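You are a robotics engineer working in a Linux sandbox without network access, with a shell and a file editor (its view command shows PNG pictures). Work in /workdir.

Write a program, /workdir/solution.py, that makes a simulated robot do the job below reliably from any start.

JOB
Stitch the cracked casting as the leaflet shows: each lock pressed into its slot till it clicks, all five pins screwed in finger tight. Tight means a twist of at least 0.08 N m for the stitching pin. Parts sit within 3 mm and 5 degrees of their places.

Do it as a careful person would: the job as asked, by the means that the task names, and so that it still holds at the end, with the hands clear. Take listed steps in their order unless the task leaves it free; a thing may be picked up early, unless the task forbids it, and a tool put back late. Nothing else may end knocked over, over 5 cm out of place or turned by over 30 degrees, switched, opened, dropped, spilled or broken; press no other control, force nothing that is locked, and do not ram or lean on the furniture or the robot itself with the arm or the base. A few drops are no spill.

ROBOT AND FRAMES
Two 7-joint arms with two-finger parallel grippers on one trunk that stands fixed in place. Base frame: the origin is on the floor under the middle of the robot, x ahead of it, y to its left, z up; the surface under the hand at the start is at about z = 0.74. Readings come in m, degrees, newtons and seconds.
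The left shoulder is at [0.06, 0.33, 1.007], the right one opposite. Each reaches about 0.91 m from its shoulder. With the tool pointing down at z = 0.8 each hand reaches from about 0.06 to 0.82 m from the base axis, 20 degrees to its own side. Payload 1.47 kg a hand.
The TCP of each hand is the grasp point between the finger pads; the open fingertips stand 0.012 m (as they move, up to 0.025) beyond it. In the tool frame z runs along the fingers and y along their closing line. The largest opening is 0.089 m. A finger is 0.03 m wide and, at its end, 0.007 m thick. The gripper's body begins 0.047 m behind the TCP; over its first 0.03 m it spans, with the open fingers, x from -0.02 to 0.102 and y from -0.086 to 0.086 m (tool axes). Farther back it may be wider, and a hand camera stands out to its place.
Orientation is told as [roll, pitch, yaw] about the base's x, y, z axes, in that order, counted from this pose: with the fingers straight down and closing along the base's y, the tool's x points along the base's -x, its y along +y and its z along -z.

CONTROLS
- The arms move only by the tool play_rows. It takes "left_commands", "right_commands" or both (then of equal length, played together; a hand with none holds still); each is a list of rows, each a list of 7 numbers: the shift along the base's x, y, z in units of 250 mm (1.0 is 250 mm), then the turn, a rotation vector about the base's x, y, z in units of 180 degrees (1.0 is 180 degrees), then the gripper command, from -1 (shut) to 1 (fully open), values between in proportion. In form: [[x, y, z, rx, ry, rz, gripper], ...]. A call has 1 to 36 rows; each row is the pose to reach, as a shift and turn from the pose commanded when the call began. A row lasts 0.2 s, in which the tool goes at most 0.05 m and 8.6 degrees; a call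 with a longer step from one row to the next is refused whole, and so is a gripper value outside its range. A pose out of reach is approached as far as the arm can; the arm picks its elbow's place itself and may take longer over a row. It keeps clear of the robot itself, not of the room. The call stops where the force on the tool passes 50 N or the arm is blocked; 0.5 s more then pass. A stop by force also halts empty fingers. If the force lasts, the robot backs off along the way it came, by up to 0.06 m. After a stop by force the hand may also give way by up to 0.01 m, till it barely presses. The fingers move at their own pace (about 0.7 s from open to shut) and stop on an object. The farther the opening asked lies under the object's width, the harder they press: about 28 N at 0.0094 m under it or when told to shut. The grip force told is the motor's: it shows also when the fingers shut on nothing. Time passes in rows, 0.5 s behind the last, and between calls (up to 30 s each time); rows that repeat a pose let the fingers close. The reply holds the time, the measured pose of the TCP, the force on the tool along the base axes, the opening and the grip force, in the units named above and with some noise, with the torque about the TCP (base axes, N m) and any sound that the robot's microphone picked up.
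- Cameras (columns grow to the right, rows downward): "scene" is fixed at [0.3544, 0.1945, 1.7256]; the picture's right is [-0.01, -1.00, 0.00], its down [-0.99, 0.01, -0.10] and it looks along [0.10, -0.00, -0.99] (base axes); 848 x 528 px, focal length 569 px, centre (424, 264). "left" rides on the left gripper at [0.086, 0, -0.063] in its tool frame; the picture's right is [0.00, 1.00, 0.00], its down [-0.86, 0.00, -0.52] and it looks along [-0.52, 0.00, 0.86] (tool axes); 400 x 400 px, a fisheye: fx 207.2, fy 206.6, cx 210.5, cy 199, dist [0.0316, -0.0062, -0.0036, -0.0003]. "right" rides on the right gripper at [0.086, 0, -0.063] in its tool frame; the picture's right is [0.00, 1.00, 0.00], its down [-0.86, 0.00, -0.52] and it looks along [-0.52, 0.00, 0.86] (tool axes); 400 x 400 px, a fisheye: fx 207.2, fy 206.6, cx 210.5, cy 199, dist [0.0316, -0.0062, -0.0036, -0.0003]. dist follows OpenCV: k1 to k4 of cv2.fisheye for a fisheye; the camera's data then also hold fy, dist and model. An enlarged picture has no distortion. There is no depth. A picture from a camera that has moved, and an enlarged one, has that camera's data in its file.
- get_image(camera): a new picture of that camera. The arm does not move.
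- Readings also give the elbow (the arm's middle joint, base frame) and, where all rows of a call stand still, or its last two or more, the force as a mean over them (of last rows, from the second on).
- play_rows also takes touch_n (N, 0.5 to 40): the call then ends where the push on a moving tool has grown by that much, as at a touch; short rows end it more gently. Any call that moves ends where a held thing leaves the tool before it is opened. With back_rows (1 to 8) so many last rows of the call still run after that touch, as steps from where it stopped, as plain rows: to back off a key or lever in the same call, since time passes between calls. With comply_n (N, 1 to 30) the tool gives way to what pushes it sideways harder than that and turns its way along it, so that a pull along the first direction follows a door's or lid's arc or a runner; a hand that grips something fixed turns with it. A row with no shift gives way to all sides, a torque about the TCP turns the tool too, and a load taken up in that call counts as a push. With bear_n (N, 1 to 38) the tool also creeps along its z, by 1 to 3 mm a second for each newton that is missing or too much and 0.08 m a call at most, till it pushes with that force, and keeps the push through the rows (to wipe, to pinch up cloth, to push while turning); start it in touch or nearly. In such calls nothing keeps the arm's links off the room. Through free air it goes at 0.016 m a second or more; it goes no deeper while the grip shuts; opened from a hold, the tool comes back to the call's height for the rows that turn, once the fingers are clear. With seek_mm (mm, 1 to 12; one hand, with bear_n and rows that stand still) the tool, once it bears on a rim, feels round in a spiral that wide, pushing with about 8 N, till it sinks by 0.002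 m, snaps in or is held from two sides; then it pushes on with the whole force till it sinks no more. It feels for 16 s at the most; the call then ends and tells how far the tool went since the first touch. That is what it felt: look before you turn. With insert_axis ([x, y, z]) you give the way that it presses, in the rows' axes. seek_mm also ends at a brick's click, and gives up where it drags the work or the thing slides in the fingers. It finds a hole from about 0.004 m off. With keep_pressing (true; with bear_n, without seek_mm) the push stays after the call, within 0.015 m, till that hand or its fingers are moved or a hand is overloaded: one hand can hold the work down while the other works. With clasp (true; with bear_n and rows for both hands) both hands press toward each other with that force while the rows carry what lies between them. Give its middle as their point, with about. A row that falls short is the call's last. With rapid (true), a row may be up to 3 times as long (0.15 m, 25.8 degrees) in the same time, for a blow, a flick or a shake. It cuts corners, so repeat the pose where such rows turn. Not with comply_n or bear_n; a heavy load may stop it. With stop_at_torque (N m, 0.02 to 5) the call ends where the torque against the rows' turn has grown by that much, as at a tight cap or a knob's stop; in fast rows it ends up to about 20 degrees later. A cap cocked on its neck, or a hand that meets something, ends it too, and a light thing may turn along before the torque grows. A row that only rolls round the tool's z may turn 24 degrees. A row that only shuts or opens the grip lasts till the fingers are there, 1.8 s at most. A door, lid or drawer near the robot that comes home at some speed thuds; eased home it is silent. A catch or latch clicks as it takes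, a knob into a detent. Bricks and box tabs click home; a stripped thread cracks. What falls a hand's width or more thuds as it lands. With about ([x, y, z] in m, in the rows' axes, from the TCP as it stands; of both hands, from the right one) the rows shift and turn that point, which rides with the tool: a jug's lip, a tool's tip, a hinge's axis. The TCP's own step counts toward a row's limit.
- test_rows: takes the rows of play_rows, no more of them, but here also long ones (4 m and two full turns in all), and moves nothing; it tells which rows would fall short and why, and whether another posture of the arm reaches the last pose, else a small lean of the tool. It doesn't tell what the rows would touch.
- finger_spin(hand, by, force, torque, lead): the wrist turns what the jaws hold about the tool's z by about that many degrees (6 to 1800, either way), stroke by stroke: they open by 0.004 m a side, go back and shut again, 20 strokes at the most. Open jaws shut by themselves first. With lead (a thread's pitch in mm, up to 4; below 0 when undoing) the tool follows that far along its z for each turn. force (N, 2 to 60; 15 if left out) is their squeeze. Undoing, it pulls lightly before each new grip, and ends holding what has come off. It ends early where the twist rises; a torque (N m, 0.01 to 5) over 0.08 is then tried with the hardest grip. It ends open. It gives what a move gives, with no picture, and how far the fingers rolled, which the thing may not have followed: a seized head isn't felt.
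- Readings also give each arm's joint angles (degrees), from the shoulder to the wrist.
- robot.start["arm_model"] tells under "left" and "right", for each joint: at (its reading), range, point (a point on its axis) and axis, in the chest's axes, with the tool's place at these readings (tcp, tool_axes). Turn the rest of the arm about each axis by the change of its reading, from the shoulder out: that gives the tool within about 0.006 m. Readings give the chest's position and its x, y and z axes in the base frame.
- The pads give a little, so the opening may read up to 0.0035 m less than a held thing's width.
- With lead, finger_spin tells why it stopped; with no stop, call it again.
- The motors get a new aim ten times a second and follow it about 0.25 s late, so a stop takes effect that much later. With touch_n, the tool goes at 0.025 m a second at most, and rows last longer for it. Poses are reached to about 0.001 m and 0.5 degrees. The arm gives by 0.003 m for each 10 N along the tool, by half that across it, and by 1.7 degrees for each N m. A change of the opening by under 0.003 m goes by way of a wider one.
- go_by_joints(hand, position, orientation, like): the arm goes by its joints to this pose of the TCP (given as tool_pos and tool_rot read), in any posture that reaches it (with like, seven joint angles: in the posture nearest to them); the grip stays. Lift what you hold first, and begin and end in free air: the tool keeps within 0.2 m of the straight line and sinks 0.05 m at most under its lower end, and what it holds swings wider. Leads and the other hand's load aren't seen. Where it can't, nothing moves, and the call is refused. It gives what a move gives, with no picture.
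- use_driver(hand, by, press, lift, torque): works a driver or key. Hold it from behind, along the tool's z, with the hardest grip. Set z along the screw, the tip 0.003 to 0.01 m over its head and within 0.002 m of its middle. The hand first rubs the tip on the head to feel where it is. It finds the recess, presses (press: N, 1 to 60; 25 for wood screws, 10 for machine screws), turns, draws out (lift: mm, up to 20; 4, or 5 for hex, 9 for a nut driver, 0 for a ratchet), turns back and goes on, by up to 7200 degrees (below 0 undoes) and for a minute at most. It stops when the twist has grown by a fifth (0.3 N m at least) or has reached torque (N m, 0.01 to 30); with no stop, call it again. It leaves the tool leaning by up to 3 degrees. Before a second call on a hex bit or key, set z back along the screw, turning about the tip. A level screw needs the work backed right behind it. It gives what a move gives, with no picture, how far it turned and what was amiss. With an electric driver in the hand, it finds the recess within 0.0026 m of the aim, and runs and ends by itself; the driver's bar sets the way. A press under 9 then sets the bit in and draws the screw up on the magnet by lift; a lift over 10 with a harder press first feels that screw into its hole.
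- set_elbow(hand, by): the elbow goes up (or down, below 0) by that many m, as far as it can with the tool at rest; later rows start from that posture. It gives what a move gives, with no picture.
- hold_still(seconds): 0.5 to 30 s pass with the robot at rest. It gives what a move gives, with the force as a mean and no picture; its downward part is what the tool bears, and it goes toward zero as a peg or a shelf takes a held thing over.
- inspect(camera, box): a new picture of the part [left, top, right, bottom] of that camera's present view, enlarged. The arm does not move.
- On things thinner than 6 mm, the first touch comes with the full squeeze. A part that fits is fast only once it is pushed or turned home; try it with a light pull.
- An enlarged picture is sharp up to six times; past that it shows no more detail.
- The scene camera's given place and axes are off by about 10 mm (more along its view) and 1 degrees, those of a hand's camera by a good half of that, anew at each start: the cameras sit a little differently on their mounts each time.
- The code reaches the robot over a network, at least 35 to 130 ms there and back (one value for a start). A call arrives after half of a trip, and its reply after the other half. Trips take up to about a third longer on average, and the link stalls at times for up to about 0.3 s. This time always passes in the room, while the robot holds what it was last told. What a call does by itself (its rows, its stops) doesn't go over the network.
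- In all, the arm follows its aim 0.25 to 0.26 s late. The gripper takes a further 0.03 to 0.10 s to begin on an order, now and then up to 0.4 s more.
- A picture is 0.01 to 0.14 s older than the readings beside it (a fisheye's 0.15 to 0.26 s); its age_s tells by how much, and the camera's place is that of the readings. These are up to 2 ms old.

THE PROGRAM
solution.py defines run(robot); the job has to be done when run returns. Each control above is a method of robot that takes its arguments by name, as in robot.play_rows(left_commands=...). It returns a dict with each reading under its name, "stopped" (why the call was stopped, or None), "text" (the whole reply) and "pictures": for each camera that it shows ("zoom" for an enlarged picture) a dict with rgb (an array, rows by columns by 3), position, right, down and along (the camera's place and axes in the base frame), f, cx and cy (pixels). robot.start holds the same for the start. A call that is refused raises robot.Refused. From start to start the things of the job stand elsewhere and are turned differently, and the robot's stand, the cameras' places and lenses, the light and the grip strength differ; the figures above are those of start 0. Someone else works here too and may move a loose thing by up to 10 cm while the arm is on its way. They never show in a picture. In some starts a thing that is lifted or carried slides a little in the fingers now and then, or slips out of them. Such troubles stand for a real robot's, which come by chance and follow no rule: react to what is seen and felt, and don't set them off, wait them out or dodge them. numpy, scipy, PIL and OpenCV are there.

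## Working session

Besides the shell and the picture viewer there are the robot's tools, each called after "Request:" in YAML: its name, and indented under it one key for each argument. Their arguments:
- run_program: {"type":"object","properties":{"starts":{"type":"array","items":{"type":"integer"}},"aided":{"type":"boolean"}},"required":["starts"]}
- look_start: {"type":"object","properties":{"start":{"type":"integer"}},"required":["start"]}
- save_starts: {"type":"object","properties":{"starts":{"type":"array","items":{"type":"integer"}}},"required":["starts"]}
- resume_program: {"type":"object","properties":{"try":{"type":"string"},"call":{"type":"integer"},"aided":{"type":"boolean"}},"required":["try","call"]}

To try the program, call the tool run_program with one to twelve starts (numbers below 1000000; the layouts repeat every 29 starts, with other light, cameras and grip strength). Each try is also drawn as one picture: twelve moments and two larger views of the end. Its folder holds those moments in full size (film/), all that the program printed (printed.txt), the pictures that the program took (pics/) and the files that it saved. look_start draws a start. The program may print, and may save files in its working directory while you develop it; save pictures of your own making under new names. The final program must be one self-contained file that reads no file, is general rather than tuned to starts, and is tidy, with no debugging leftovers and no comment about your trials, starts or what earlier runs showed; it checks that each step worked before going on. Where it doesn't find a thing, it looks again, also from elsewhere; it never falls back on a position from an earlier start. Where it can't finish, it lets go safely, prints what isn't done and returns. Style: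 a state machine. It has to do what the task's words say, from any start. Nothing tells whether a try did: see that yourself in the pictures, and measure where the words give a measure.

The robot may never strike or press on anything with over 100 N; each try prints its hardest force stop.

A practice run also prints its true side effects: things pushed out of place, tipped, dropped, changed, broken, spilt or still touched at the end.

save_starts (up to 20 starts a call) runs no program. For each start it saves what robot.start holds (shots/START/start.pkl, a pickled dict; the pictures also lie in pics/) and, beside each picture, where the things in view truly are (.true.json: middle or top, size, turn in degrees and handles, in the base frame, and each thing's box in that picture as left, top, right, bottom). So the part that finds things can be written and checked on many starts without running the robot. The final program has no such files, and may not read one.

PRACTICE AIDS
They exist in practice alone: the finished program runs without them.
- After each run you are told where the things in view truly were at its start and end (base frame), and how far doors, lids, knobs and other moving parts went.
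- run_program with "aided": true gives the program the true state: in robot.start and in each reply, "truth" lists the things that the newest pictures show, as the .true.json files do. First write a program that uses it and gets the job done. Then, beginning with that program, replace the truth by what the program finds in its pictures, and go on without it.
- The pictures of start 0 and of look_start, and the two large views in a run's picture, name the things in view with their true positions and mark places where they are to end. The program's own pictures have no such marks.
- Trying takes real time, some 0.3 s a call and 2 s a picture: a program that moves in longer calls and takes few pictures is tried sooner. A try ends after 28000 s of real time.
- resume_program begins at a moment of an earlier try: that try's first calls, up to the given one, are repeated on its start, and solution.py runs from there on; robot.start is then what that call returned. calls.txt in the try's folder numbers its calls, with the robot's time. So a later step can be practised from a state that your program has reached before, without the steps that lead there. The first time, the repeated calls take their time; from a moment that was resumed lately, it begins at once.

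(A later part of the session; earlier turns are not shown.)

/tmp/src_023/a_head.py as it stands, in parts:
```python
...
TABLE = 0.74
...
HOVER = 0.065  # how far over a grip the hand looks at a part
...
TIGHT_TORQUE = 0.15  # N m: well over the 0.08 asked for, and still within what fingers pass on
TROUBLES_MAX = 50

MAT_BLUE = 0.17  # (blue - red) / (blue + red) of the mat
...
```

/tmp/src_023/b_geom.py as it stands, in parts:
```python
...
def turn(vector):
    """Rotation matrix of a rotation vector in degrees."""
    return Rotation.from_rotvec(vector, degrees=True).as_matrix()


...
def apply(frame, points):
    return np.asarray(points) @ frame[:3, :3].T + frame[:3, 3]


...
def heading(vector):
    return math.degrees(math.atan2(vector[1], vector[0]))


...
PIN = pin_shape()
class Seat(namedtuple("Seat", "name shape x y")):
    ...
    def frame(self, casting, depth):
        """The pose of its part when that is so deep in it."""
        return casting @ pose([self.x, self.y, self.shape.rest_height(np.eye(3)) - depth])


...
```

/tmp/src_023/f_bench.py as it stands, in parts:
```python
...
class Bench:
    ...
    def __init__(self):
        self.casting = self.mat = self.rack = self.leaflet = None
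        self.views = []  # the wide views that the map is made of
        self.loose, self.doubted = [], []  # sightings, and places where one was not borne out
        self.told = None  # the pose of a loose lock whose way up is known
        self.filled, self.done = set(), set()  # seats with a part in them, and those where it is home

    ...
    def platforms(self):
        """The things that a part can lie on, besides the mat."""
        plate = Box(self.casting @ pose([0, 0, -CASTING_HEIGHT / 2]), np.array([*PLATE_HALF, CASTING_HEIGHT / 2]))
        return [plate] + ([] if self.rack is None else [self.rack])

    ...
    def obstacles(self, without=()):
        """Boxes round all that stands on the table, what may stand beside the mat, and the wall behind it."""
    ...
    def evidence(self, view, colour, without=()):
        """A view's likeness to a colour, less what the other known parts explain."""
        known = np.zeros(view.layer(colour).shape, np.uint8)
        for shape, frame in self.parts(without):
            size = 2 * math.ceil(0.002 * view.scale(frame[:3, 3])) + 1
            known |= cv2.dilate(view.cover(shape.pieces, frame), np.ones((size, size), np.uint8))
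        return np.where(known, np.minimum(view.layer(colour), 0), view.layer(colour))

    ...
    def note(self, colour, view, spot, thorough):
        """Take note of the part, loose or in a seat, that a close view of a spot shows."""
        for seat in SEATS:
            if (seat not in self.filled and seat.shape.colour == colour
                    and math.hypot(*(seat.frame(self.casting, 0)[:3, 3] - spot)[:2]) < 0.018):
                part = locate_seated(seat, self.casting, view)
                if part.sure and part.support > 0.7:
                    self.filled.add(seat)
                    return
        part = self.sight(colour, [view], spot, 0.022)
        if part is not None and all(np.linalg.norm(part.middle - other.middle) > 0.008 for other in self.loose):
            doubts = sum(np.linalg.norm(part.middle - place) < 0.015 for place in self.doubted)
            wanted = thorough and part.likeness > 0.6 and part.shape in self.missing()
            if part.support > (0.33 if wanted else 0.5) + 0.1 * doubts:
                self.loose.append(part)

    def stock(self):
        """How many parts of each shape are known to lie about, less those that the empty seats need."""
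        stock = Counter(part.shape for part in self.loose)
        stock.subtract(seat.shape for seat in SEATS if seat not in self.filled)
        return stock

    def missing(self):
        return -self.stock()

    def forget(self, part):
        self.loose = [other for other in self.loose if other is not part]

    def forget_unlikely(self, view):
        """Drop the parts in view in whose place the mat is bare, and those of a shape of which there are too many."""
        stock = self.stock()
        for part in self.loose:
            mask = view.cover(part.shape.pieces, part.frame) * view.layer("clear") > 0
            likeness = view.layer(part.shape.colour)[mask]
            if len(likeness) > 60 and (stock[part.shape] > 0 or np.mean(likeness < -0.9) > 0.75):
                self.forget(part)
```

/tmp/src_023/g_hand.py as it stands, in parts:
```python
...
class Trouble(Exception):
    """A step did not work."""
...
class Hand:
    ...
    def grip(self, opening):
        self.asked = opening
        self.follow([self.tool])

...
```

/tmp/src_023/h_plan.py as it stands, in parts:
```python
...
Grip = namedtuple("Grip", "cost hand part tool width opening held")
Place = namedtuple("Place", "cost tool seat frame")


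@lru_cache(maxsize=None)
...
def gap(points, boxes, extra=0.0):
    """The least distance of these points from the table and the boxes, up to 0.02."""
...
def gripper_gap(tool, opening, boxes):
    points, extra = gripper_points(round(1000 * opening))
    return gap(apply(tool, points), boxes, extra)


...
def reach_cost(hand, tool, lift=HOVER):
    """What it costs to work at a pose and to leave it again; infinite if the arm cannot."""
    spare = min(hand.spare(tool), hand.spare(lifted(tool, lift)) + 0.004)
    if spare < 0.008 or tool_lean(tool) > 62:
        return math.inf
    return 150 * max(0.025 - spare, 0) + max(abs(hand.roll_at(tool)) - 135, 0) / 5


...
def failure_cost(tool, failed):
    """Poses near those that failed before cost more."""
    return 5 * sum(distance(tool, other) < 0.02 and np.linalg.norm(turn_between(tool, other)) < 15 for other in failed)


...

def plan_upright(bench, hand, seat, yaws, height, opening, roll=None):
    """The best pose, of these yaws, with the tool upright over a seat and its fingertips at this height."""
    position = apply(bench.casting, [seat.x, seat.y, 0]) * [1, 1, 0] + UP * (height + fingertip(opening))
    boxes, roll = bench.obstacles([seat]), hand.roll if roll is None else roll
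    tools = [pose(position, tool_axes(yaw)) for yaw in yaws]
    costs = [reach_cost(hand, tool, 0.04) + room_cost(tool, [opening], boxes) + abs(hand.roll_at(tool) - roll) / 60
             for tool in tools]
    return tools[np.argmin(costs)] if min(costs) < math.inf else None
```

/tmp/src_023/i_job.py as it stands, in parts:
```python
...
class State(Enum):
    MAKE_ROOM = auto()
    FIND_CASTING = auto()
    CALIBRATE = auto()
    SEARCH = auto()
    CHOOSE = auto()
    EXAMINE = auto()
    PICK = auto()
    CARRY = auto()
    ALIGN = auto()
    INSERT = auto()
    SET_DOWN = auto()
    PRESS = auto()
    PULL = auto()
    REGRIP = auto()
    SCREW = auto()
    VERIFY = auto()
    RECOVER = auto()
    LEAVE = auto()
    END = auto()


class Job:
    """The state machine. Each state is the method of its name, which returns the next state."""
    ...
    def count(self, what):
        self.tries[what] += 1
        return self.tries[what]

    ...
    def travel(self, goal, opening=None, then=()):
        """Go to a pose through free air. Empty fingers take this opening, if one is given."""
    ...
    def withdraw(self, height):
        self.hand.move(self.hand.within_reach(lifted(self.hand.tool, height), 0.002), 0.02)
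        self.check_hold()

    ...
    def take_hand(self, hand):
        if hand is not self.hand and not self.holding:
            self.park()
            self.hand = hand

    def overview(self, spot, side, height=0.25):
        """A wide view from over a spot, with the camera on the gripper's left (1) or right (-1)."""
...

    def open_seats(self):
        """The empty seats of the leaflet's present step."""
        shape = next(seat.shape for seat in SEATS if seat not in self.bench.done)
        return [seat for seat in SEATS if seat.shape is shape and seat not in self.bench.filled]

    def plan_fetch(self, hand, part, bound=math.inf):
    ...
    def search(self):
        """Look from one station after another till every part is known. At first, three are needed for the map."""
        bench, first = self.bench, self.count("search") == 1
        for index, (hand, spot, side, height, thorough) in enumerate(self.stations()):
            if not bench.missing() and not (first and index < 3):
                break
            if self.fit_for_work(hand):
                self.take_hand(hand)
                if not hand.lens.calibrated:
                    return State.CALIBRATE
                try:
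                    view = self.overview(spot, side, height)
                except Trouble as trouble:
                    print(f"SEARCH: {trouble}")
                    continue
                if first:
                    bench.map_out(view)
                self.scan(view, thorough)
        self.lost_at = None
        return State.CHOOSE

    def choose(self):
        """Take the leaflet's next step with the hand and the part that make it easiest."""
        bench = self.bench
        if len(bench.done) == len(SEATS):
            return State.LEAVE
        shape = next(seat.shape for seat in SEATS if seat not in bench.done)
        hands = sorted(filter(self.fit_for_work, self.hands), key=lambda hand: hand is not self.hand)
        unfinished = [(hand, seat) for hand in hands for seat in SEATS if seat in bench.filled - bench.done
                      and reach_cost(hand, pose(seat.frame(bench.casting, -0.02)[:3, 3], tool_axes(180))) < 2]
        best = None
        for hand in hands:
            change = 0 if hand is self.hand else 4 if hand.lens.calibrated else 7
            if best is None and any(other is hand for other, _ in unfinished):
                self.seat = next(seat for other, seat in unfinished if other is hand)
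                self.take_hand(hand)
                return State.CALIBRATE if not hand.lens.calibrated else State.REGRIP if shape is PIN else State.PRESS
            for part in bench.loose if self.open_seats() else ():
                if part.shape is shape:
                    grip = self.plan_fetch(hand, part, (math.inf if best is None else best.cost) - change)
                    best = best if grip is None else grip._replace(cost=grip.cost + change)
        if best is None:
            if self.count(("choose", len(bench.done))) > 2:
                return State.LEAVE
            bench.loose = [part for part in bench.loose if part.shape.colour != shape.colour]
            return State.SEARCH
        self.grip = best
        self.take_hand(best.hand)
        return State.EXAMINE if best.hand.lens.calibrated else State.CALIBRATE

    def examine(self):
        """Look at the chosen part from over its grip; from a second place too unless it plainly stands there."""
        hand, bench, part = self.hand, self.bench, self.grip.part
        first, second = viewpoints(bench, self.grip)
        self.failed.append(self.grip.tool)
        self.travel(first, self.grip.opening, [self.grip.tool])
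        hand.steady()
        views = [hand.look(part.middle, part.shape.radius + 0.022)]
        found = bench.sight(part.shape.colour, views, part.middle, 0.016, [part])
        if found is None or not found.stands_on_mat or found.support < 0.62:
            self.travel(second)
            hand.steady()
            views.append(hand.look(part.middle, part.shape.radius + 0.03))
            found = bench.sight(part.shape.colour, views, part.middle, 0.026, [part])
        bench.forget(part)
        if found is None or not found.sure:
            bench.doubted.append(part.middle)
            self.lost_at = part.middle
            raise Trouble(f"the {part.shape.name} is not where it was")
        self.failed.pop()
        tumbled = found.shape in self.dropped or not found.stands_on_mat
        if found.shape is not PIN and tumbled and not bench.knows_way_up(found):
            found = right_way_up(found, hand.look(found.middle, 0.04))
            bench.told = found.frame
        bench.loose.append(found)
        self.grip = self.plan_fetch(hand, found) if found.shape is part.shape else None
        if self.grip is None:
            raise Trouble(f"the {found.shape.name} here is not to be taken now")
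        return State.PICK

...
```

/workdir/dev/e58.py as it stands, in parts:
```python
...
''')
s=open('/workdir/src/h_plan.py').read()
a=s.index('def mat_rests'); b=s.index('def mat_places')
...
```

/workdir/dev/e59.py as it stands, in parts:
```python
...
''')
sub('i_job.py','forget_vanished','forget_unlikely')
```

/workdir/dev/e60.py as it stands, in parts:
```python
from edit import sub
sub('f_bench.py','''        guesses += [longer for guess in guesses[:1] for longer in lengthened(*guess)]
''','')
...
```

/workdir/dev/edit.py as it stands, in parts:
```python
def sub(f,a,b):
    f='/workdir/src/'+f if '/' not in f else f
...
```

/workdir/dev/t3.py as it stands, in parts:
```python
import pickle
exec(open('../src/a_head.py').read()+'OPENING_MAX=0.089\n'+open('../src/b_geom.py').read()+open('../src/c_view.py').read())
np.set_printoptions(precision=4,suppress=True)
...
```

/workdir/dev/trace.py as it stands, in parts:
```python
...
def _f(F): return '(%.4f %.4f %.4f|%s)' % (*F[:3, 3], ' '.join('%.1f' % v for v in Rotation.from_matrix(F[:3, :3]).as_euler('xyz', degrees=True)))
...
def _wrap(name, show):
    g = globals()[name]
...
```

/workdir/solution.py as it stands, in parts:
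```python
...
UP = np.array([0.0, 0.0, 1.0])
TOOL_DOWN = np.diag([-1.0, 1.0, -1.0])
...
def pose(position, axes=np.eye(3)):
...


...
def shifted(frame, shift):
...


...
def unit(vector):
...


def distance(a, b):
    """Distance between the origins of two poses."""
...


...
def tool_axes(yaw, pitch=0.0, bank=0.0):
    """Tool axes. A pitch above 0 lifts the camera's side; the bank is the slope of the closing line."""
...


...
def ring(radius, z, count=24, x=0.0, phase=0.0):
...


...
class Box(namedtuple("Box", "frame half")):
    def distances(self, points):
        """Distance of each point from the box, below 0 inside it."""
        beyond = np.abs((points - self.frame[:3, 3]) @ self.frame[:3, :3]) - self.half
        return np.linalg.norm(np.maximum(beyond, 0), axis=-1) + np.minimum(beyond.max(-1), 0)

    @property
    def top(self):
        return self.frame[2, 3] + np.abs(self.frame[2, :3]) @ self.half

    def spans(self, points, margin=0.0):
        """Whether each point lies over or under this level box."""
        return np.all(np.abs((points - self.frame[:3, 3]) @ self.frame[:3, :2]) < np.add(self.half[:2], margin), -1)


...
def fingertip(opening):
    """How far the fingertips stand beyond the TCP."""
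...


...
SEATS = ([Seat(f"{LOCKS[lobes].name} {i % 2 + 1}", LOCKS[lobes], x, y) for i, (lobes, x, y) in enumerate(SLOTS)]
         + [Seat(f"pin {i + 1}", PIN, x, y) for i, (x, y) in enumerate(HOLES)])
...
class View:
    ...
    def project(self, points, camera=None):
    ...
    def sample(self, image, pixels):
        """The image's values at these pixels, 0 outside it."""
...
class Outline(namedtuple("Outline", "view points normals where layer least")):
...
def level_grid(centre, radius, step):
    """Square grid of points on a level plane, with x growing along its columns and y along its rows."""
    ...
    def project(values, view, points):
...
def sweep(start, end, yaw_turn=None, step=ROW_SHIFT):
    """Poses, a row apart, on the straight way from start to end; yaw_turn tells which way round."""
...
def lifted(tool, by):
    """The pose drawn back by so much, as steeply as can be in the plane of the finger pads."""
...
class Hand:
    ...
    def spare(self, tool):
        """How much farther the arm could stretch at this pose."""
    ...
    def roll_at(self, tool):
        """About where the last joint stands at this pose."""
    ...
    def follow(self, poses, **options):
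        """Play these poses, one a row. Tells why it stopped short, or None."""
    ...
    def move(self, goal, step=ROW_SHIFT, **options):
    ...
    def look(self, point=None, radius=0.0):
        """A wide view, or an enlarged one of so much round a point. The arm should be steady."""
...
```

```bash
cd /workdir; cat > dev/e61.py <<'E'
from edit import sub
sub('f_bench.py','''        self.told = None  # the pose''','''        self.unclear = []  # sightings that have the colour of a part but not its edges, as in a heap
        self.told = None  # the pose''')
sub('f_bench.py','''                self.loose.append(part)

    def stock(self):''','''                self.loose.append(part)
                box = part.shape.box(part.frame)
                self.unclear = [other for other in self.unclear if box.distances(other.middle) > 0.002]
            elif part.likeness > 0.5:
                self.unclear = [other for other in self.unclear if distance(other.frame, part.frame) > 0.02] + [part]

    def stuck(self, shape):
        """What most likely is a part of this shape, where none is to be had; or None."""
        parts = [part for part in self.loose if part.shape is shape]
        parts = parts or [part for part in self.unclear if part.shape.colour == shape.colour]
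        return max(parts, key=lambda part: part.merit, default=None)

    def heap(self, view, part):
        """Points all over the patch of its colour in which a part lies. The parts that touch it are forgotten."""
        points = level_grid(part.middle, 0.08, 0.002)
        likeness = view.sample(self.evidence(view, part.shape.colour, self.loose), view.project(points))
        labels, _ = ndimage.label(ndimage.binary_closing(ndimage.binary_opening(likeness > 0.3)))
        own = labels[(labels > 0) & (part.shape.box(part.frame).distances(points) < 0.002)]
        if len(own) < 12:
            return None
        heap = points[labels == np.bincount(own).argmax()]
        self.loose = [other for other in self.loose if other.shape.box(other.frame).distances(heap).min() > 0.004]
        return heap

    def stock(self):''')
sub('f_bench.py','''        self.loose = [other for other in self.loose if other is not part]
''','''        self.loose = [other for other in self.loose if other is not part]
        self.unclear = [other for other in self.unclear if other is not part]
''')
sub('h_plan.py','''Place = namedtuple("Place", "cost tool seat frame")
''','''Place = namedtuple("Place", "cost tool seat frame")
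Stroke = namedtuple("Stroke", "cost tool shift")
''')
sub('h_plan.py','''def plan_upright(bench''','''def strokes(bench, hand, heap, boxes):
    """Ways to set the shut fingertips on a heap, best on a narrow end of it, and to draw that into the open."""
    middle = heap.mean(0)
    along = (heap - middle) @ np.linalg.svd(heap - middle, full_matrices=False)[2][0]
    ends = [heap[side * along > np.max(side * along) - 0.012].mean(0) for side in (1, -1)]
    styles = ((0, 0), (0, 0.011), (0, -0.011), (20, -0.012), (-20, 0.012), (35, -0.012))  # pitch, place on the tips
    for shift in ring(DRAG_LENGTH, 0.0, 12):
        rooms = [min(box.distances(heap + share * shift).min() for box in boxes) for share in (0.2, 0.5, 1.0)]
        crowded = 10 * (not bench.mat.spans(middle + shift, -0.04)) - 400 * np.mean(np.minimum(rooms, 0.02))
        for spot, yaw, (pitch, offset) in product([*ends, middle], range(0, 360, 30), styles):
            level = max([TABLE] + [box.top for box in bench.platforms() if box.spans(spot)])
            axes = tool_axes(yaw, pitch)
            tool = pose(np.r_[spot[:2], level + 0.011] - axes @ [offset, 0, fingertip(0.0)], axes)
            cost = crowded + np.sum(np.linalg.norm(heap - spot, axis=1) < 0.014) / 25 + abs(pitch) / 12
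            cost += 150 * abs(offset) - 3 * unit(shift) @ unit(spot - middle) + abs(hand.roll_at(tool)) / 150
            yield Stroke(cost + reach_cost(hand, tool) + reach_cost(hand, shifted(tool, shift)), tool, shift)


def plan_drag(bench, hand, heap, failed):
    """The cheapest stroke on which the fingers meet nothing else, even if they slip off the heap; or None."""
    boxes = bench.obstacles()
    possible = [stroke for stroke in strokes(bench, hand, heap, boxes) if stroke.cost < math.inf]
    for stroke in sorted(possible, key=lambda stroke: stroke.cost + failure_cost(stroke.tool, failed)):
        way = [shifted(stroke.tool, share * stroke.shift - UP * min(0.02 * share, 0.005)) for share in np.linspace(0, 1, 7)]
        if all(gripper_gap(tool, 0.0, boxes) > 0.001 for tool in way):
            return stroke
    return None


def plan_upright(bench''')
sub('a_head.py','''TROUBLES_MAX = 50
''','''DRAG_LENGTH, DRAG_FORCE = 0.045, 5
TROUBLES_MAX = 50
''')
sub('i_job.py','''    EXAMINE = auto()
''','''    DRAG = auto()
    EXAMINE = auto()
''')
sub('i_job.py','''        bench, first = self.bench, self.count("search") == 1
''','''        bench, first = self.bench, self.count("search") == 1
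        bench.unclear = []
''')
sub('i_job.py','''        if best is None:
            if self.count(("choose", len(bench.done))) > 2:''','''        if best is None:
            if bench.stuck(shape) is not None and self.count(("drag", len(bench.done))) <= 10:
                return State.DRAG
            if self.count(("choose", len(bench.done))) > 2:''')
sub('i_job.py','''    def open_seats(self):
        """The empty seats of the leaflet's present step."""
        shape = next(seat.shape for seat in SEATS if seat not in self.bench.done)
        return [seat for seat in SEATS if seat.shape is shape and seat not in self.bench.filled]
''','''    @property
    def wanted(self):
        """The shape that the leaflet's present step takes."""
        return next(seat.shape for seat in SEATS if seat not in self.bench.done)

    def open_seats(self):
        return [seat for seat in SEATS if seat.shape is self.wanted and seat not in self.bench.filled]
''')
sub('i_job.py','''        shape = next(seat.shape for seat in SEATS if seat not in bench.done)
        hands = sorted(filter(self.fit_for_work, self.hands), key=lambda hand: hand is not self.hand)
''','''        shape, hands = self.wanted, sorted(filter(self.fit_for_work, self.hands), key=lambda h: h is not self.hand)
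''')
sub('i_job.py','''    def examine(self):
''','''    def drag(self):
        """Draw a part that lies in a heap, or where it cannot be gripped, into the open with the fingertips."""
        bench, part = self.bench, self.bench.stuck(self.wanted)
        over = pose(part.middle + 0.03 * UP, TOOL_DOWN)
        hand = max(filter(self.fit_for_work, self.hands),
                   key=lambda hand: min(hand.spare(over), 0.04) + 0.02 * (hand is self.hand))
        self.take_hand(hand)
        if not hand.lens.calibrated:
            return State.CALIBRATE
        bench.forget(part)
        self.overview(part.middle, hand.sign, 0.19)
        heap = bench.heap(hand.look(part.middle, 0.07), part)
        stroke = None if heap is None else plan_drag(bench, hand, heap, self.failed)
        if stroke is None:
            return State.CHOOSE
        self.failed.append(stroke.tool)
        self.travel(lifted(stroke.tool, 0.05), 0.0, [stroke.tool])
        touched = hand.move(shifted(stroke.tool, -0.006 * UP), 0.003, touch_n=3)
        if touched:
            way = sweep(hand.tool, shifted(hand.tool, stroke.shift), step=0.003)
            hand.follow([hand.tool] * 4 + way, bear_n=DRAG_FORCE, insert_axis=[0.0, 0.0, -1.0])
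            self.lost_at, bench.doubted = part.middle + stroke.shift / 2, []
        self.withdraw(HOVER)
        return State.SEARCH if touched else State.CHOOSE

    def examine(self):
''')
E
cd dev; python3 e61.py; cd ..; python3 dev/build.py final; python3 dev/lint.py; awk 'length>120' solution.py
```

```text
2172 lines
line 1570 124
layer? layer_gold_edge
layer? layer_steel_edge
undefined set()
        way = [shifted(stroke.tool, share * stroke.shift - UP * min(0.02 * share, 0.005)) for share in np.linspace(0, 1, 7)]
```

```bash
cd /workdir; cat > dev/e62.py <<'E'
from edit import sub
sub('h_plan.py','''        way = [shifted(stroke.tool, share * stroke.shift - UP * min(0.02 * share, 0.005)) for share in np.linspace(0, 1, 7)]
        if all(gripper_gap(tool, 0.0, boxes) > 0.001 for tool in way):
''','''        shifts = [share * stroke.shift - UP * min(0.02 * share, 0.005) for share in np.linspace(0, 1, 7)]
        if all(gripper_gap(shifted(stroke.tool, shift), 0.0, boxes) > 0.001 for shift in shifts):
''')
sub('i_job.py','''        shape, hands = self.wanted, sorted(filter(self.fit_for_work, self.hands), key=lambda h: h is not self.hand)
''','''        shape = self.wanted
        hands = sorted(filter(self.fit_for_work, self.hands), key=lambda hand: hand is not self.hand)
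''')
E
cd dev; python3 e62.py; cd ..
cat > dev/x6.py <<'E'
# practice only: lets parts fall in awkward places, to try the recovery
_RNG=[None]; _DONE=set(); _take=Job.take_up; _choose=Job.choose; TROUBLES_MAX=150
def _target(self):
    b,r,part=self.bench,_RNG[0],self.grip.part; mode=r.choice(list(_OPT.get('modes','aaabbcd')))
    yaw=r.uniform(0,360)
    if mode=='a':
        others=[p for p in b.loose if np.linalg.norm(p.middle-part.middle)<0.35]
        same=[p for p in others if p.shape.colour==part.shape.colour] or others
        if not same: return None
        o=same[r.integers(len(same))]; spot=o.middle+o.frame[:3,0]*r.uniform(-0.6,0.6)*o.shape.half[0]+o.frame[:3,1]*r.uniform(-0.009,0.009); top=o.shape.box(o.frame).top
        if r.random()<0.6: yaw=heading(o.frame[:3,0])+r.uniform(-15,15)+180*r.integers(2)
    else:
        box=b.rack if mode=='d' and b.rack is not None else b.platforms()[0]; u=r.uniform(-1,1,2)*box.half[:2]
        if mode=='c': u*=0.7
        else: i=int(r.random()<box.half[0]/box.half[:2].sum()); u[i]=np.sign(u[i])*(box.half[i]+r.uniform(-0.004,0.012))
        spot=apply(box.frame,[*u,0]); top=box.top+(0.02 if part.shape is PIN else 0.006)*(mode=='c')
    axes=turn([0,0,yaw-heading((self.hand.tool@self.grip.held)[:3,0])])@self.hand.tool[:3,:3]
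    axes=turn([*r.uniform(-22,22,2),0])@axes
    tool=pose(np.zeros(3),axes); skin=apply(tool@self.grip.held,part.shape.skin); mid=skin.mean(0)
    tool=shifted(tool,np.r_[spot[:2]-mid[:2],top+r.uniform(0.012,0.03)-skin[:,2].min()])
    if reach_cost(self.hand,tool)>1 or gripper_gap(tool,0.04,b.obstacles())<0.008 or gap(apply(tool@self.grip.held,part.shape.skin),b.obstacles())<0.006: return None
    return mode,tool
def _xtake(self):
    _take(self); k=len(self.bench.done)
    if k in _DONE or str(k) not in _OPT.get('drop','0,1,2,3,4,5,6,7,8,9,10').split(','): return
    _DONE.add(k)
    for _ in range(60):
        t=_target(self)
        if t: break
    else: return
    self.travel(t[1]); self.hand.grip(self.hand.opening+0.02); self.holding=False; self.lost_at=self.hand.tool[:3,3]; self.dropped.add(self.grip.part.shape)
    raise Trouble('staged fall %s %d'%(t[0],k))
def _xchoose(self):
    return State.LEAVE if len(self.bench.done)>=int(_OPT.get('upto',11)) else _choose(self)
Job.take_up=_xtake; Job.choose=_xchoose
_wrap('plan_drag', lambda r,a: (len(a[2]), r and ('%.1f'%r.cost,_f(r.tool),np.round(r.shift,3))))
def run(robot):
    _RNG[0]=np.random.default_rng(int(robot.start['pictures']['scene']['rgb'].astype(np.int64).sum())%100003); Job(robot).run()
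E
python3 dev/build.py +x6.py modes=a upto=4
```

```text
2288 lines
```

Request:
run_program:
  starts: [0,2,4,7,10,16]
  aided: true

```text
start 0: the program ran to its end; ended at 686 s after 348 calls; force stops 0; side effects: none; picture: runs/026_start0/film.png
truly, at the start (base frame, m): medium stitching lock middle [0.514, 0.322, 0.748], turned -88.0 degrees; long stitching lock middle [0.621, 0.454, 0.748], turned 42.0 degrees; long stitching lock middle [0.416, 0.403, 0.748], turned 177.0 degrees; medium stitching lock middle [0.442, 0.308, 0.748], turned 174.0 degrees; short stitching lock middle [0.461, 0.22, 0.748], turned 82.0 degrees; short stitching lock middle [0.513, 0.424, 0.748], turned -175.0 degrees; stitching pin middle [0.626, -0.007, 0.759], turned -161.0 degrees; stitching pin middle [0.44, -0.104, 0.759], turned 104.0 degrees; stitching pin middle [0.481, 0.036, 0.759], turned -62.0 degrees; stitching pin middle [0.677, 0.169, 0.759], turned 10.0 degrees; stitching pin middle [0.411, 0.111, 0.759], turned 9.0 degrees; pin rack middle [0.592, -0.065, 0.749], turned -90.0 degrees; cracked casting middle [0.582, 0.17, 0.753], turned -90.0 degrees; brass wire wheel middle [0.427, -0.247, 0.747], turned -56.0 degrees; brass wire wheel middle [0.532, -0.247, 0.747], turned -39.0 degrees; red nylon wheel middle [0.427, -0.341, 0.747], turned -22.0 degrees
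truly, at the end (base frame, m): medium stitching lock middle [0.571, 0.275, 0.765], turned -90.0 degrees; long stitching lock middle [0.578, 0.233, 0.765], turned 90.0 degrees; long stitching lock middle [0.58, 0.191, 0.765], turned 90.0 degrees; medium stitching lock middle [0.593, 0.149, 0.765], turned -90.0 degrees; short stitching lock middle [0.462, 0.22, 0.748], turned 82.0 degrees; short stitching lock middle [0.513, 0.424, 0.748], turned -173.0 degrees; stitching pin middle [0.626, -0.007, 0.759], turned -161.0 degrees; stitching pin middle [0.44, -0.104, 0.759], turned 104.0 degrees; stitching pin middle [0.481, 0.036, 0.759], turned -62.0 degrees; stitching pin middle [0.677, 0.169, 0.759], turned 10.0 degrees; stitching pin middle [0.411, 0.111, 0.759], turned 9.0 degrees; steel wire wheel middle [0.427, -0.435, 0.747], turned -73.0 degrees; brush head gearbox middle [0.5, -0.585, 0.81], turned -90.0 degrees; red nylon wheel middle [0.427, -0.341, 0.747], turned -22.0 degrees; red nylon wheel middle [0.532, -0.435, 0.747], turned -5.0 degrees; spacer collar middle [0.397, -0.72, 0.747], turned -90.0 degrees
PICK: staged fall a 0
PICK: staged fall a 1
PICK: staged fall a 2
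PICK: staged fall a 3
Not done: short lock 1, short lock 2, pin 1, pin 2, pin 3, pin 4, pin 5

start 2: the program ran to its end; ended at 1404 s after 711 calls; force stops 0; side effects: none; picture: runs/026_start2/film.png
truly, at the start (base frame, m): medium stitching lock middle [0.791, 0.47, 0.748], turned -121.0 degrees; long stitching lock middle [0.513, 0.447, 0.748], turned -172.0 degrees; long stitching lock middle [0.662, 0.55, 0.748], turned -33.0 degrees; medium stitching lock middle [0.469, 0.206, 0.748], turned -155.0 degrees; short stitching lock middle [0.626, 0.388, 0.748], turned 49.0 degrees; short stitching lock middle [0.668, 0.468, 0.748], turned -31.0 degrees; stitching pin middle [0.393, 0.185, 0.759], turned 39.0 degrees; stitching pin middle [0.783, -0.105, 0.759], turned 138.0 degrees; stitching pin middle [0.68, 0.254, 0.759], turned -14.0 degrees; stitching pin middle [0.425, 0.284, 0.759], turned 36.0 degrees; stitching pin middle [0.518, -0.033, 0.759], turned 49.0 degrees; pin rack middle [0.513, 0.014, 0.749], turned -102.0 degrees; brass wire wheel middle [0.427, -0.197, 0.747], turned -56.0 degrees; brass wire wheel middle [0.532, -0.197, 0.747], turned -39.0 degrees; cracked casting middle [0.582, 0.22, 0.753], turned -90.0 degrees; red nylon wheel middle [0.427, -0.291, 0.747], turned -22.0 degrees
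truly, at the end (base frame, m): medium stitching lock middle [0.571, 0.325, 0.765], turned -90.0 degrees; long stitching lock middle [0.58, 0.241, 0.765], turned 90.0 degrees; long stitching lock middle [0.578, 0.283, 0.765], turned 90.0 degrees; medium stitching lock middle [0.593, 0.199, 0.765], turned -90.0 degrees; short stitching lock middle [0.626, 0.388, 0.748], turned 49.0 degrees; short stitching lock middle [0.673, 0.466, 0.748], turned -48.0 degrees; stitching pin middle [0.393, 0.185, 0.759], turned 39.0 degrees; stitching pin middle [0.783, -0.105, 0.759], turned 138.0 degrees; stitching pin middle [0.68, 0.254, 0.759], turned -14.0 degrees; stitching pin middle [0.425, 0.284, 0.759], turned 36.0 degrees; stitching pin middle [0.518, -0.033, 0.759], turned 49.0 degrees; brush head gearbox middle [0.5, -0.535, 0.81], turned -90.0 degrees; steel wire wheel middle [0.427, -0.385, 0.747], turned -73.0 degrees; spacer collar middle [0.397, -0.67, 0.747], turned -90.0 degrees; spacer collar middle [0.462, -0.67, 0.747], turned -21.0 degrees; red nylon wheel middle [0.427, -0.291, 0.747], turned -22.0 degrees
PICK: staged fall a 0
EXAMINE: the medium lock here is not to be taken now
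PICK: the fingers met something on their way to the long lock
PICK: staged fall a 1
PICK: staged fall a 2
PICK: staged fall a 3
Not done: short lock 1, short lock 2, pin 1, pin 2, pin 3, pin 4, pin 5

start 4: the program ran to its end; ended at 474 s after 287 calls; force stops 0; side effects: none; picture: runs/026_start4/film.png
truly, at the start (base frame, m): medium stitching lock middle [0.717, 0.4, 0.748], turned 133.0 degrees; long stitching lock middle [0.619, 0.305, 0.748], turned -97.0 degrees; long stitching lock middle [0.483, 0.423, 0.748], turned -167.0 degrees; medium stitching lock middle [0.584, 0.362, 0.748], turned -80.0 degrees; short stitching lock middle [0.373, 0.128, 0.748], turned 124.0 degrees; short stitching lock middle [0.51, 0.298, 0.748], turned -38.0 degrees; stitching pin middle [0.379, -0.156, 0.759], turned 93.0 degrees; stitching pin middle [0.364, 0.22, 0.759], turned 163.0 degrees; stitching pin middle [0.638, 0.165, 0.759], turned 91.0 degrees; stitching pin middle [0.653, 0.004, 0.759], turned 135.0 degrees; stitching pin middle [0.598, -0.043, 0.759], turned -170.0 degrees; pin rack middle [0.542, -0.115, 0.749], turned -90.0 degrees; cracked casting middle [0.532, 0.12, 0.753], turned -90.0 degrees; brass wire wheel middle [0.482, -0.297, 0.747], turned -39.0 degrees; brass wire wheel middle [0.377, -0.297, 0.747], turned -56.0 degrees; leaflet middle [0.782, 0.137, 0.873], turned -90.0 degrees
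truly, at the end (base frame, m): medium stitching lock middle [0.521, 0.225, 0.765], turned 90.0 degrees; long stitching lock middle [0.528, 0.183, 0.765], turned -90.0 degrees; long stitching lock middle [0.53, 0.141, 0.765], turned -90.0 degrees; medium stitching lock middle [0.543, 0.099, 0.765], turned -90.0 degrees; short stitching lock middle [0.372, 0.123, 0.748], turned 138.0 degrees; short stitching lock middle [0.51, 0.298, 0.748], turned -38.0 degrees; stitching pin middle [0.379, -0.156, 0.759], turned 93.0 degrees; stitching pin middle [0.364, 0.22, 0.759], turned 163.0 degrees; stitching pin middle [0.638, 0.165, 0.759], turned 91.0 degrees; stitching pin middle [0.653, 0.004, 0.759], turned 135.0 degrees; stitching pin middle [0.598, -0.043, 0.759], turned -170.0 degrees; steel wire wheel middle [0.377, -0.485, 0.747], turned -73.0 degrees; red nylon wheel middle [0.377, -0.391, 0.747], turned -22.0 degrees; red nylon wheel middle [0.482, -0.485, 0.747], turned -5.0 degrees; brush head gearbox middle [0.45, -0.635, 0.81], turned -90.0 degrees; steel wire wheel middle [0.482, -0.391, 0.747], turned -90.0 degrees
PICK: staged fall a 0
PICK: staged fall a 1
PICK: the fingers shut to 0 mm, not on the long lock
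PICK: staged fall a 2
PICK: the medium lock has slipped out
PICK: staged fall a 3
Not done: short lock 1, short lock 2, pin 1, pin 2, pin 3, pin 4, pin 5

start 7: the program ran to its end; ended at 1728 s after 848 calls; force stops 0; side effects: none; picture: runs/026_start7/film.png
truly, at the start (base frame, m): medium stitching lock middle [0.581, 0.435, 0.748], turned 53.0 degrees; long stitching lock middle [0.5, 0.424, 0.748], turned 162.0 degrees; long stitching lock middle [0.396, 0.4, 0.748], turned 78.0 degrees; medium stitching lock middle [0.415, 0.263, 0.748], turned 50.0 degrees; short stitching lock middle [0.509, 0.35, 0.748], turned 105.0 degrees; short stitching lock middle [0.44, 0.482, 0.748], turned -104.0 degrees; stitching pin middle [0.424, -0.137, 0.759], turned 176.0 degrees; stitching pin middle [0.414, -0.061, 0.759], turned -38.0 degrees; stitching pin middle [0.714, -0.081, 0.759], turned 111.0 degrees; stitching pin middle [0.514, -0.157, 0.759], turned -74.0 degrees; stitching pin middle [0.662, -0.134, 0.759], turned -161.0 degrees; pin rack middle [0.542, -0.065, 0.749], turned -90.0 degrees; brass wire wheel middle [0.482, -0.247, 0.747], turned -39.0 degrees; brass wire wheel middle [0.377, -0.247, 0.747], turned -56.0 degrees; cracked casting middle [0.532, 0.17, 0.753], turned -90.0 degrees; steel wire wheel middle [0.482, -0.341, 0.747], turned -90.0 degrees
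truly, at the end (base frame, m): medium stitching lock middle [0.543, 0.149, 0.765], turned -90.0 degrees; long stitching lock middle [0.53, 0.191, 0.765], turned 90.0 degrees; long stitching lock middle [0.528, 0.233, 0.765], turned 90.0 degrees; medium stitching lock middle [0.521, 0.275, 0.765], turned 90.0 degrees; short stitching lock middle [0.506, 0.347, 0.748], turned 99.0 degrees; short stitching lock middle [0.437, 0.477, 0.745], turned -99.0 degrees; stitching pin middle [0.424, -0.137, 0.759], turned 176.0 degrees; stitching pin middle [0.414, -0.061, 0.759], turned -38.0 degrees; stitching pin middle [0.714, -0.081, 0.759], turned 111.0 degrees; stitching pin middle [0.514, -0.157, 0.759], turned -74.0 degrees; stitching pin middle [0.662, -0.134, 0.759], turned -161.0 degrees; steel wire wheel middle [0.377, -0.435, 0.747], turned -73.0 degrees; brush head gearbox middle [0.45, -0.585, 0.81], turned -90.0 degrees; red nylon wheel middle [0.482, -0.435, 0.747], turned -5.0 degrees; red nylon wheel middle [0.377, -0.341, 0.747], turned -22.0 degrees; steel wire wheel middle [0.482, -0.341, 0.747], turned -90.0 degrees
PICK: staged fall a 0
PICK: the long lock has slipped out
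PICK: the long lock has slipped out
EXAMINE: the medium lock here is not to be taken now
EXAMINE: the medium lock here is not to be taken now
EXAMINE: the long lock is not where it was
PICK: the fingers shut to 51 mm, not on the long lock
PICK: staged fall a 1
EXAMINE: the left hand has no clear way to [0.286 0.386 0.849]
EXAMINE: the left hand has no clear way to [0.286 0.386 0.849]
EXAMINE: the left hand has no clear way to [0.286 0.386 0.849]
PICK: staged fall a 2
PICK: staged fall a 3
EXAMINE: the medium lock is not where it was
EXAMINE: the medium lock is not where it was
Not done: short lock 1, short lock 2, pin 1, pin 2, pin 3, pin 4, pin 5

start 10: the program ran to its end; ended at 583 s after 320 calls; force stops 0; side effects: none; picture: runs/026_start10/film.png
truly, at the start (base frame, m): medium stitching lock middle [0.425, 0.115, 0.748], turned -66.0 degrees; long stitching lock middle [0.456, 0.356, 0.748], turned 179.0 degrees; long stitching lock middle [0.704, 0.444, 0.748], turned -84.0 degrees; medium stitching lock middle [0.734, 0.359, 0.748], turned -147.0 degrees; short stitching lock middle [0.567, 0.335, 0.748], turned -161.0 degrees; short stitching lock middle [0.527, 0.351, 0.748], turned -172.0 degrees; stitching pin middle [0.687, 0.104, 0.759], turned -117.0 degrees; stitching pin middle [0.482, -0.013, 0.759], turned -37.0 degrees; stitching pin middle [0.413, 0.013, 0.759], turned -165.0 degrees; stitching pin middle [0.649, -0.046, 0.759], turned 129.0 degrees; stitching pin middle [0.748, -0.187, 0.759], turned 36.0 degrees; pin rack middle [0.592, -0.115, 0.749], turned -90.0 degrees; cracked casting middle [0.582, 0.12, 0.753], turned -90.0 degrees; brass wire wheel middle [0.532, -0.297, 0.747], turned -39.0 degrees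; brass wire wheel middle [0.427, -0.297, 0.747], turned -56.0 degrees; leaflet middle [0.826, 0.085, 0.873], turned -90.0 degrees
truly, at the end (base frame, m): medium stitching lock middle [0.593, 0.099, 0.765], turned -90.0 degrees; long stitching lock middle [0.58, 0.141, 0.765], turned -90.0 degrees; long stitching lock middle [0.578, 0.183, 0.765], turned -90.0 degrees; medium stitching lock middle [0.571, 0.225, 0.765], turned 91.0 degrees; short stitching lock middle [0.567, 0.335, 0.748], turned -161.0 degrees; short stitching lock middle [0.541, 0.354, 0.745], turned -154.0 degrees; stitching pin middle [0.687, 0.104, 0.759], turned -117.0 degrees; stitching pin middle [0.482, -0.013, 0.759], turned -37.0 degrees; stitching pin middle [0.413, 0.013, 0.759], turned -165.0 degrees; stitching pin middle [0.649, -0.046, 0.759], turned 129.0 degrees; stitching pin middle [0.748, -0.187, 0.759], turned 36.0 degrees; steel wire wheel middle [0.427, -0.485, 0.747], turned -73.0 degrees; red nylon wheel middle [0.427, -0.391, 0.747], turned -22.0 degrees; brush head gearbox middle [0.5, -0.635, 0.81], turned -90.0 degrees; red nylon wheel middle [0.532, -0.485, 0.747], turned -5.0 degrees; brass wire wheel middle [0.427, -0.297, 0.747], turned -56.0 degrees
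PICK: staged fall a 0
PICK: staged fall a 1
PICK: staged fall a 3
Not done: short lock 1, short lock 2, pin 1, pin 2, pin 3, pin 4, pin 5

start 16: the program ran to its end; ended at 796 s after 450 calls; force stops 0; side effects: st lock2 on the floor; picture: runs/026_start16/film.png
truly, at the start (base frame, m): medium stitching lock middle [0.499, 0.342, 0.748], turned -128.0 degrees; long stitching lock middle [0.684, 0.123, 0.748], turned -10.0 degrees; long stitching lock middle [0.656, 0.337, 0.748], turned 86.0 degrees; medium stitching lock middle [0.641, 0.392, 0.748], turned -78.0 degrees; short stitching lock middle [0.771, 0.502, 0.748], turned 75.0 degrees; short stitching lock middle [0.405, 0.515, 0.748], turned 154.0 degrees; stitching pin middle [0.608, 0.003, 0.759], turned 90.0 degrees; stitching pin middle [0.447, -0.108, 0.759], turned -21.0 degrees; stitching pin middle [0.418, -0.017, 0.759], turned 25.0 degrees; stitching pin middle [0.728, -0.12, 0.759], turned -43.0 degrees; stitching pin middle [0.394, 0.08, 0.759], turned -26.0 degrees; pin rack middle [0.592, -0.065, 0.749], turned -90.0 degrees; brass wire wheel middle [0.427, -0.247, 0.747], turned -56.0 degrees; brass wire wheel middle [0.532, -0.247, 0.747], turned -39.0 degrees; cracked casting middle [0.582, 0.17, 0.753], turned -90.0 degrees; red nylon wheel middle [0.427, -0.341, 0.747], turned -22.0 degrees
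truly, at the end (base frame, m): medium stitching lock middle [0.499, 0.343, 0.748], turned -128.0 degrees; long stitching lock middle [0.58, 0.191, 0.765], turned -90.0 degrees; medium stitching lock middle [0.641, 0.392, 0.748], turned -78.0 degrees; short stitching lock middle [0.771, 0.502, 0.748], turned 75.0 degrees; short stitching lock middle [0.405, 0.515, 0.748], turned 154.0 degrees; stitching pin middle [0.608, 0.003, 0.759], turned 90.0 degrees; stitching pin middle [0.447, -0.108, 0.759], turned -21.0 degrees; stitching pin middle [0.418, -0.017, 0.759], turned 25.0 degrees; stitching pin middle [0.728, -0.12, 0.759], turned -43.0 degrees; stitching pin middle [0.394, 0.08, 0.759], turned -26.0 degrees; steel wire wheel middle [0.427, -0.435, 0.747], turned -73.0 degrees; brush head gearbox middle [0.5, -0.585, 0.81], turned -90.0 degrees; red nylon wheel middle [0.427, -0.341, 0.747], turned -22.0 degrees; red nylon wheel middle [0.532, -0.435, 0.747], turned -5.0 degrees; spacer collar middle [0.397, -0.72, 0.747], turned -90.0 degrees; spacer collar middle [0.462, -0.72, 0.747], turned -21.0 degrees
PICK: staged fall a 0
PICK: staged fall a 1
Not done: long lock 1, medium lock 1, medium lock 2, short lock 1, short lock 2, pin 1, pin 2, pin 3, pin 4, pin 5
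```

```bash
cd /workdir; python3 dev/brief.py '026*' | sed -E 's/ held\([^)]*\)//g' | cut -c1-420; grep -h plan_drag runs/026*/log.txt | cut -c1-200
```

```text
##### 026_start0
 MAKE_ROOM FIND_CASTING CALIBRATE SEARCH
  95 c65 l [l long c1.8 p0 b0] <<PICK: staged fall a 0>> RECOVER SEARCH
 128 c82 l [l long c2.1 p0 b0] snap
 165 c108 l [l long c5.7 p0 b0] <<PICK: staged fall a 1>> RECOVER SEARCH
 196 c127 l [l long tilt90.0 c28.8 p55 b-0] SET_DOWN SEARCH
 309 c167 l [l long c1.7 p0 b0] snap
 347 c193 l [l medium c2.0 p0 b0] <<PICK: staged fall a 2>> RECOVER SEARCH
 371 c210 l [l medium c7.3 p12 b-0] snap
 415 c235 l [l medium tilt90.0 c39.6 p0 b0] <<PICK: staged fall a 3>> RECOVER SEARCH
 470 c261 l [l medium tilt180.0 c48.7 p55 b0] SET_DOWN SEARCH
 556 c294 l [l medium tilt-90.0 c25.4 p55 b-0] SET_DOWN SEARCH
 645 c323 l [l medium c2.3 p0 b0] snap LEAVE <<Not done: short lock 1, short lock 2, pin 1, pin 2, pin 3, pin 4, pin 5>> end   685.9 
##### 026_start10
 MAKE_ROOM FIND_CASTING CALIBRATE SEARCH
  78 c64 l [l long c2.0 p0 b0] <<PICK: staged fall a 0>> RECOVER SEARCH
 114 c82 l [l long c2.4 p0 b0] snap
 153 c110 l [l long tilt90.0 c38.9 p0 b0] <<PICK: staged fall a 1>> RECOVER SEARCH
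 226 c136 l CALIBRATE
 287 c165 r [r long tilt-90.0 c26.5 p55 b0] SET_DOWN SEARCH
 381 c195 r [r long c2.5 p0 b0] snap
 418 c221 r [r medium c2.6 p0 b0] snap
 451 c245 r [l medium c2.0 p0 b0] <<PICK: staged fall a 3>> RECOVER SEARCH
 485 c266 l [l medium tilt-90.0 c25.1 p55 b-0] SET_DOWN SEARCH
 544 c295 l [l medium c2.4 p0 b0] snap LEAVE <<Not done: short lock 1, short lock 2, pin 1, pin 2, pin 3, pin 4, pin 5>> end   582.6 
##### 026_start16
 MAKE_ROOM FIND_CASTING CALIBRATE SEARCH
  90 c63 l [l long c2.4 p0 b0] <<PICK: staged fall a 0>> RECOVER SEARCH
 129 c79 l [l long tilt-180.0 c47.2 p55 b0] SET_DOWN SEARCH
 197 c103 l [l long c2.1 p0 b0] snap
 233 c126 l [l long tilt-90.0 c25.7 p55 b0] thud <<PICK: staged fall a 1>> RECOVER SEARCH CALIBRATE SEARCH
 559 c308 r SEARCH
 672 c375 r DRAG
 677 c380 r SEARCH
 780 c443 r DRAG
 786 c448 r LEAVE <<Not done: long lock 1, medium lock 1, medium lock 2, short lock 1, short lock 2, pin 1, pin 2, pin 3, pin 4, pin 5>> end   796.1 
##### 026_start2
 MAKE_ROOM FIND_CASTING CALIBRATE SEARCH
 176 c113 l [l long c2.0 p0 b0] <<PICK: staged fall a 0>> RECOVER SEARCH
 204 c131 l [l long c5.5 p-12 b-0] <<EXAMINE: the medium lock here is not to be taken now>> RECOVER SEARCH CALIBRATE SEARCH
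 458 c279 r [l long tilt-3.4 c2.6 p-0 b3] <<PICK: the fingers met something on their way to the long lock>> RECOVER SEARCH
 629 c369 r [l long tilt-106.4 c37.1 p12 b-16] SET_DOWN SEARCH
 742 c410 l [l long c3.9 p0 b0] snap
 800 c432 l [l long tilt-90.0 c25.1 p55 b-0] <<PICK: staged fall a 1>> RECOVER SEARCH
 864 c455 l [l long tilt90.0 c42.5 p0 b0] SET_DOWN SEARCH
 924 c483 l [l long tilt-90.0 c25.3 p55 b-0] SET_DOWN SEARCH
 994 c511 l [l long c2.5 p0 b0] snap
1025 c533 l [l medium c1.7 p0 b0] <<PICK: staged fall a 2>> RECOVER SEARCH
1048 c549 l [l medium c7.3 p24 b0] snap
1095 c577 l [l medium tilt-90.0 c25.6 p55 b0] <<PICK: staged fall a 3>> RECOVER SEARCH
1154 c608 l [l medium tilt180.0 c64.0 p0 b0] SET_DOWN SEARCH
1209 c632 l [l medium tilt180.0 c47.5 p-35 b-0] SET_DOWN SEARCH
1305 c660 l [l medium tilt-90.0 c25.3 p55 b0] SET_DOWN SEARCH
1367 c686 l [l medium c2.5 p0 b0] snap LEAVE <<Not done: short lock 1, short lock 2, pin 1, pin 2, pin 3, pin 4, pin 5>> end  1404.3 
##### 026_start4
 MAKE_ROOM FIND_CASTING CALIBRATE SEARCH
  86 c64 l [l long c2.0 p0 b0] <<PICK: staged fall a 0>> RECOVER SEARCH
 132 c81 l [l long c2.3 p0 b0] snap
 173 c110 l [l long tilt90.0 c37.3 p0 b0] <<PICK: staged fall a 1>> RECOVER SEARCH
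 239 c137 l [l long c1.5 p0 b0] <<PICK: the fingers shut to 0 mm, not on the long lock>> RECOVER SEARCH
 262 c152 l [l long c1.5 p0 b0] snap
 300 c178 l [l medium c2.2 p0 b0] <<PICK: staged fall a 2>> RECOVER SEARCH
 323 c195 l [l medium c6.6 p0 b0] <<PICK: the medium lock has slipped out>> RECOVER SEARCH
 349 c211 l [l medium c6.6 p0 b0] snap
 393 c239 l [l medium c8.1 p-12 b10] <<PICK: staged fall a 3>> RECOVER SEARCH
 424 c258 l [l medium c10.2 p0 b0] snap LEAVE <<Not done: short lock 1, short lock 2, pin 1, pin 2, pin 3, pin 4, pin 5>> end   473.6 
##### 026_start7
 MAKE_ROOM FIND_CASTING CALIBRATE SEARCH
  81 c62 l [l long c1.6 p0 b0] <<PICK: staged fall a 0>> RECOVER SEARCH
 120 c79 l [l long c2.3 p0 b0] snap
 167 c113 l [l long tilt88.8 c25.9 p-35 b-11] <<PICK: the long lock has slipped out>> RECOVER SEARCH
 254 c136 l [l long tilt89.9 c25.8 p-35 b-8] <<PICK: the long lock has slipped out>> RECOVER SEARCH
 345 c158 l [l long tilt90.0 c35.7 p0 b0] <<EXAMINE: the medium lock here is not to be taken now>> RECOVER SEARCH
 421 c195 l [l long tilt90.0 c35.8 p-0 b0] <<EXAMINE: the medium lock here is not to be taken now>> RECOVER SEARCH
 489 c224 l [l long tilt90.0 c36.1 p-0 b0] <<EXAMINE: the long lock is not where it was>> RECOVER SEARCH
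 536 c239 l [l long tilt81.5 c23.3 p-24 b-3] <<PICK: the fingers shut to 51 mm, not on the long lock>> RECOVER SEARCH
 621 c259 l [l long tilt85.1 c35.8 p0 b5] <<PICK: staged fall a 1>> RECOVER SEARCH
 674 c282 l [l long tilt180.0 c47.5 p55 b0] SET_DOWN SEARCH
 742 c308 l [l long tilt-90.0 c24.8 p55 b0] <<EXAMINE: the left hand has no clear way to [0.286 0.386 0.849]>> RECOVER
 773 c330 l [l long tilt-90.0 c30.5 p55 b0] <<EXAMINE: the left hand has no clear way to [0.286 0.386 0.849]>> RECOVER
 810 c352 l [l long tilt-90.0 c35.5 p55 b0] <<EXAMINE: the left hand has no clear way to [0.286 0.386 0.849]>> RECOVER
 847 c374 l [l long tilt-90.0 c35.1 p0 b-0] SET_DOWN SEARCH
 924 c402 l [l long tilt-90.0 c25.4 p55 b0] SET_DOWN SEARCH
 996 c430 l [l long tilt90.0 c25.4 p55 b-0] SET_DOWN SEARCH
1079 c464 l [l long c1.6 p0 b0] snap
1115 c488 l [l medium c1.5 p0 b0] <<PICK: staged fall a 2>> RECOVER SEARCH
1134 c504 l [l medium c1.6 p0 b0] SEEK snap
1191 c533 l [l medium tilt-90.0 c35.0 p0 b0] <<PICK: staged fall a 3>> RECOVER SEARCH
1247 c558 l [l medium tilt90.0 c25.1 p55 b-0] <<EXAMINE: the medium lock is not where it was>> RECOVER SEARCH
1278 c572 l [l medium tilt90.0 c30.1 p55 b0] <<EXAMINE: the medium lock is not where it was>> RECOVER SEARCH CALIBRATE SEARCH
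1530 c744 r DRAG
1536 c750 r DRAG SEARCH
1567 c768 l [l medium tilt90.0 c35.6 p0 b0] SET_DOWN SEARCH
1621 c796 l [l medium tilt-90.0 c25.2 p55 b0] SET_DOWN SEARCH
1692 c824 l [l medium c2.2 p0 b0] snap LEAVE <<Not done: short lock 1, short lock 2, pin 1, pin 2, pin 3, pin 4, pin 5>> end  1727.8 
  676.8    plan_drag (3590, None) 9.6s
  786.0    plan_drag (3797, None) 6.4s
 1535.8    plan_drag (4061, None) 5.0s
 1547.7    plan_drag (364, ('-7.5', '(0.4105 0.4819 0.7755|180.0 0.0 30.0)', array([-0.039, -0.023,  0.   ]))) 2.5s
```

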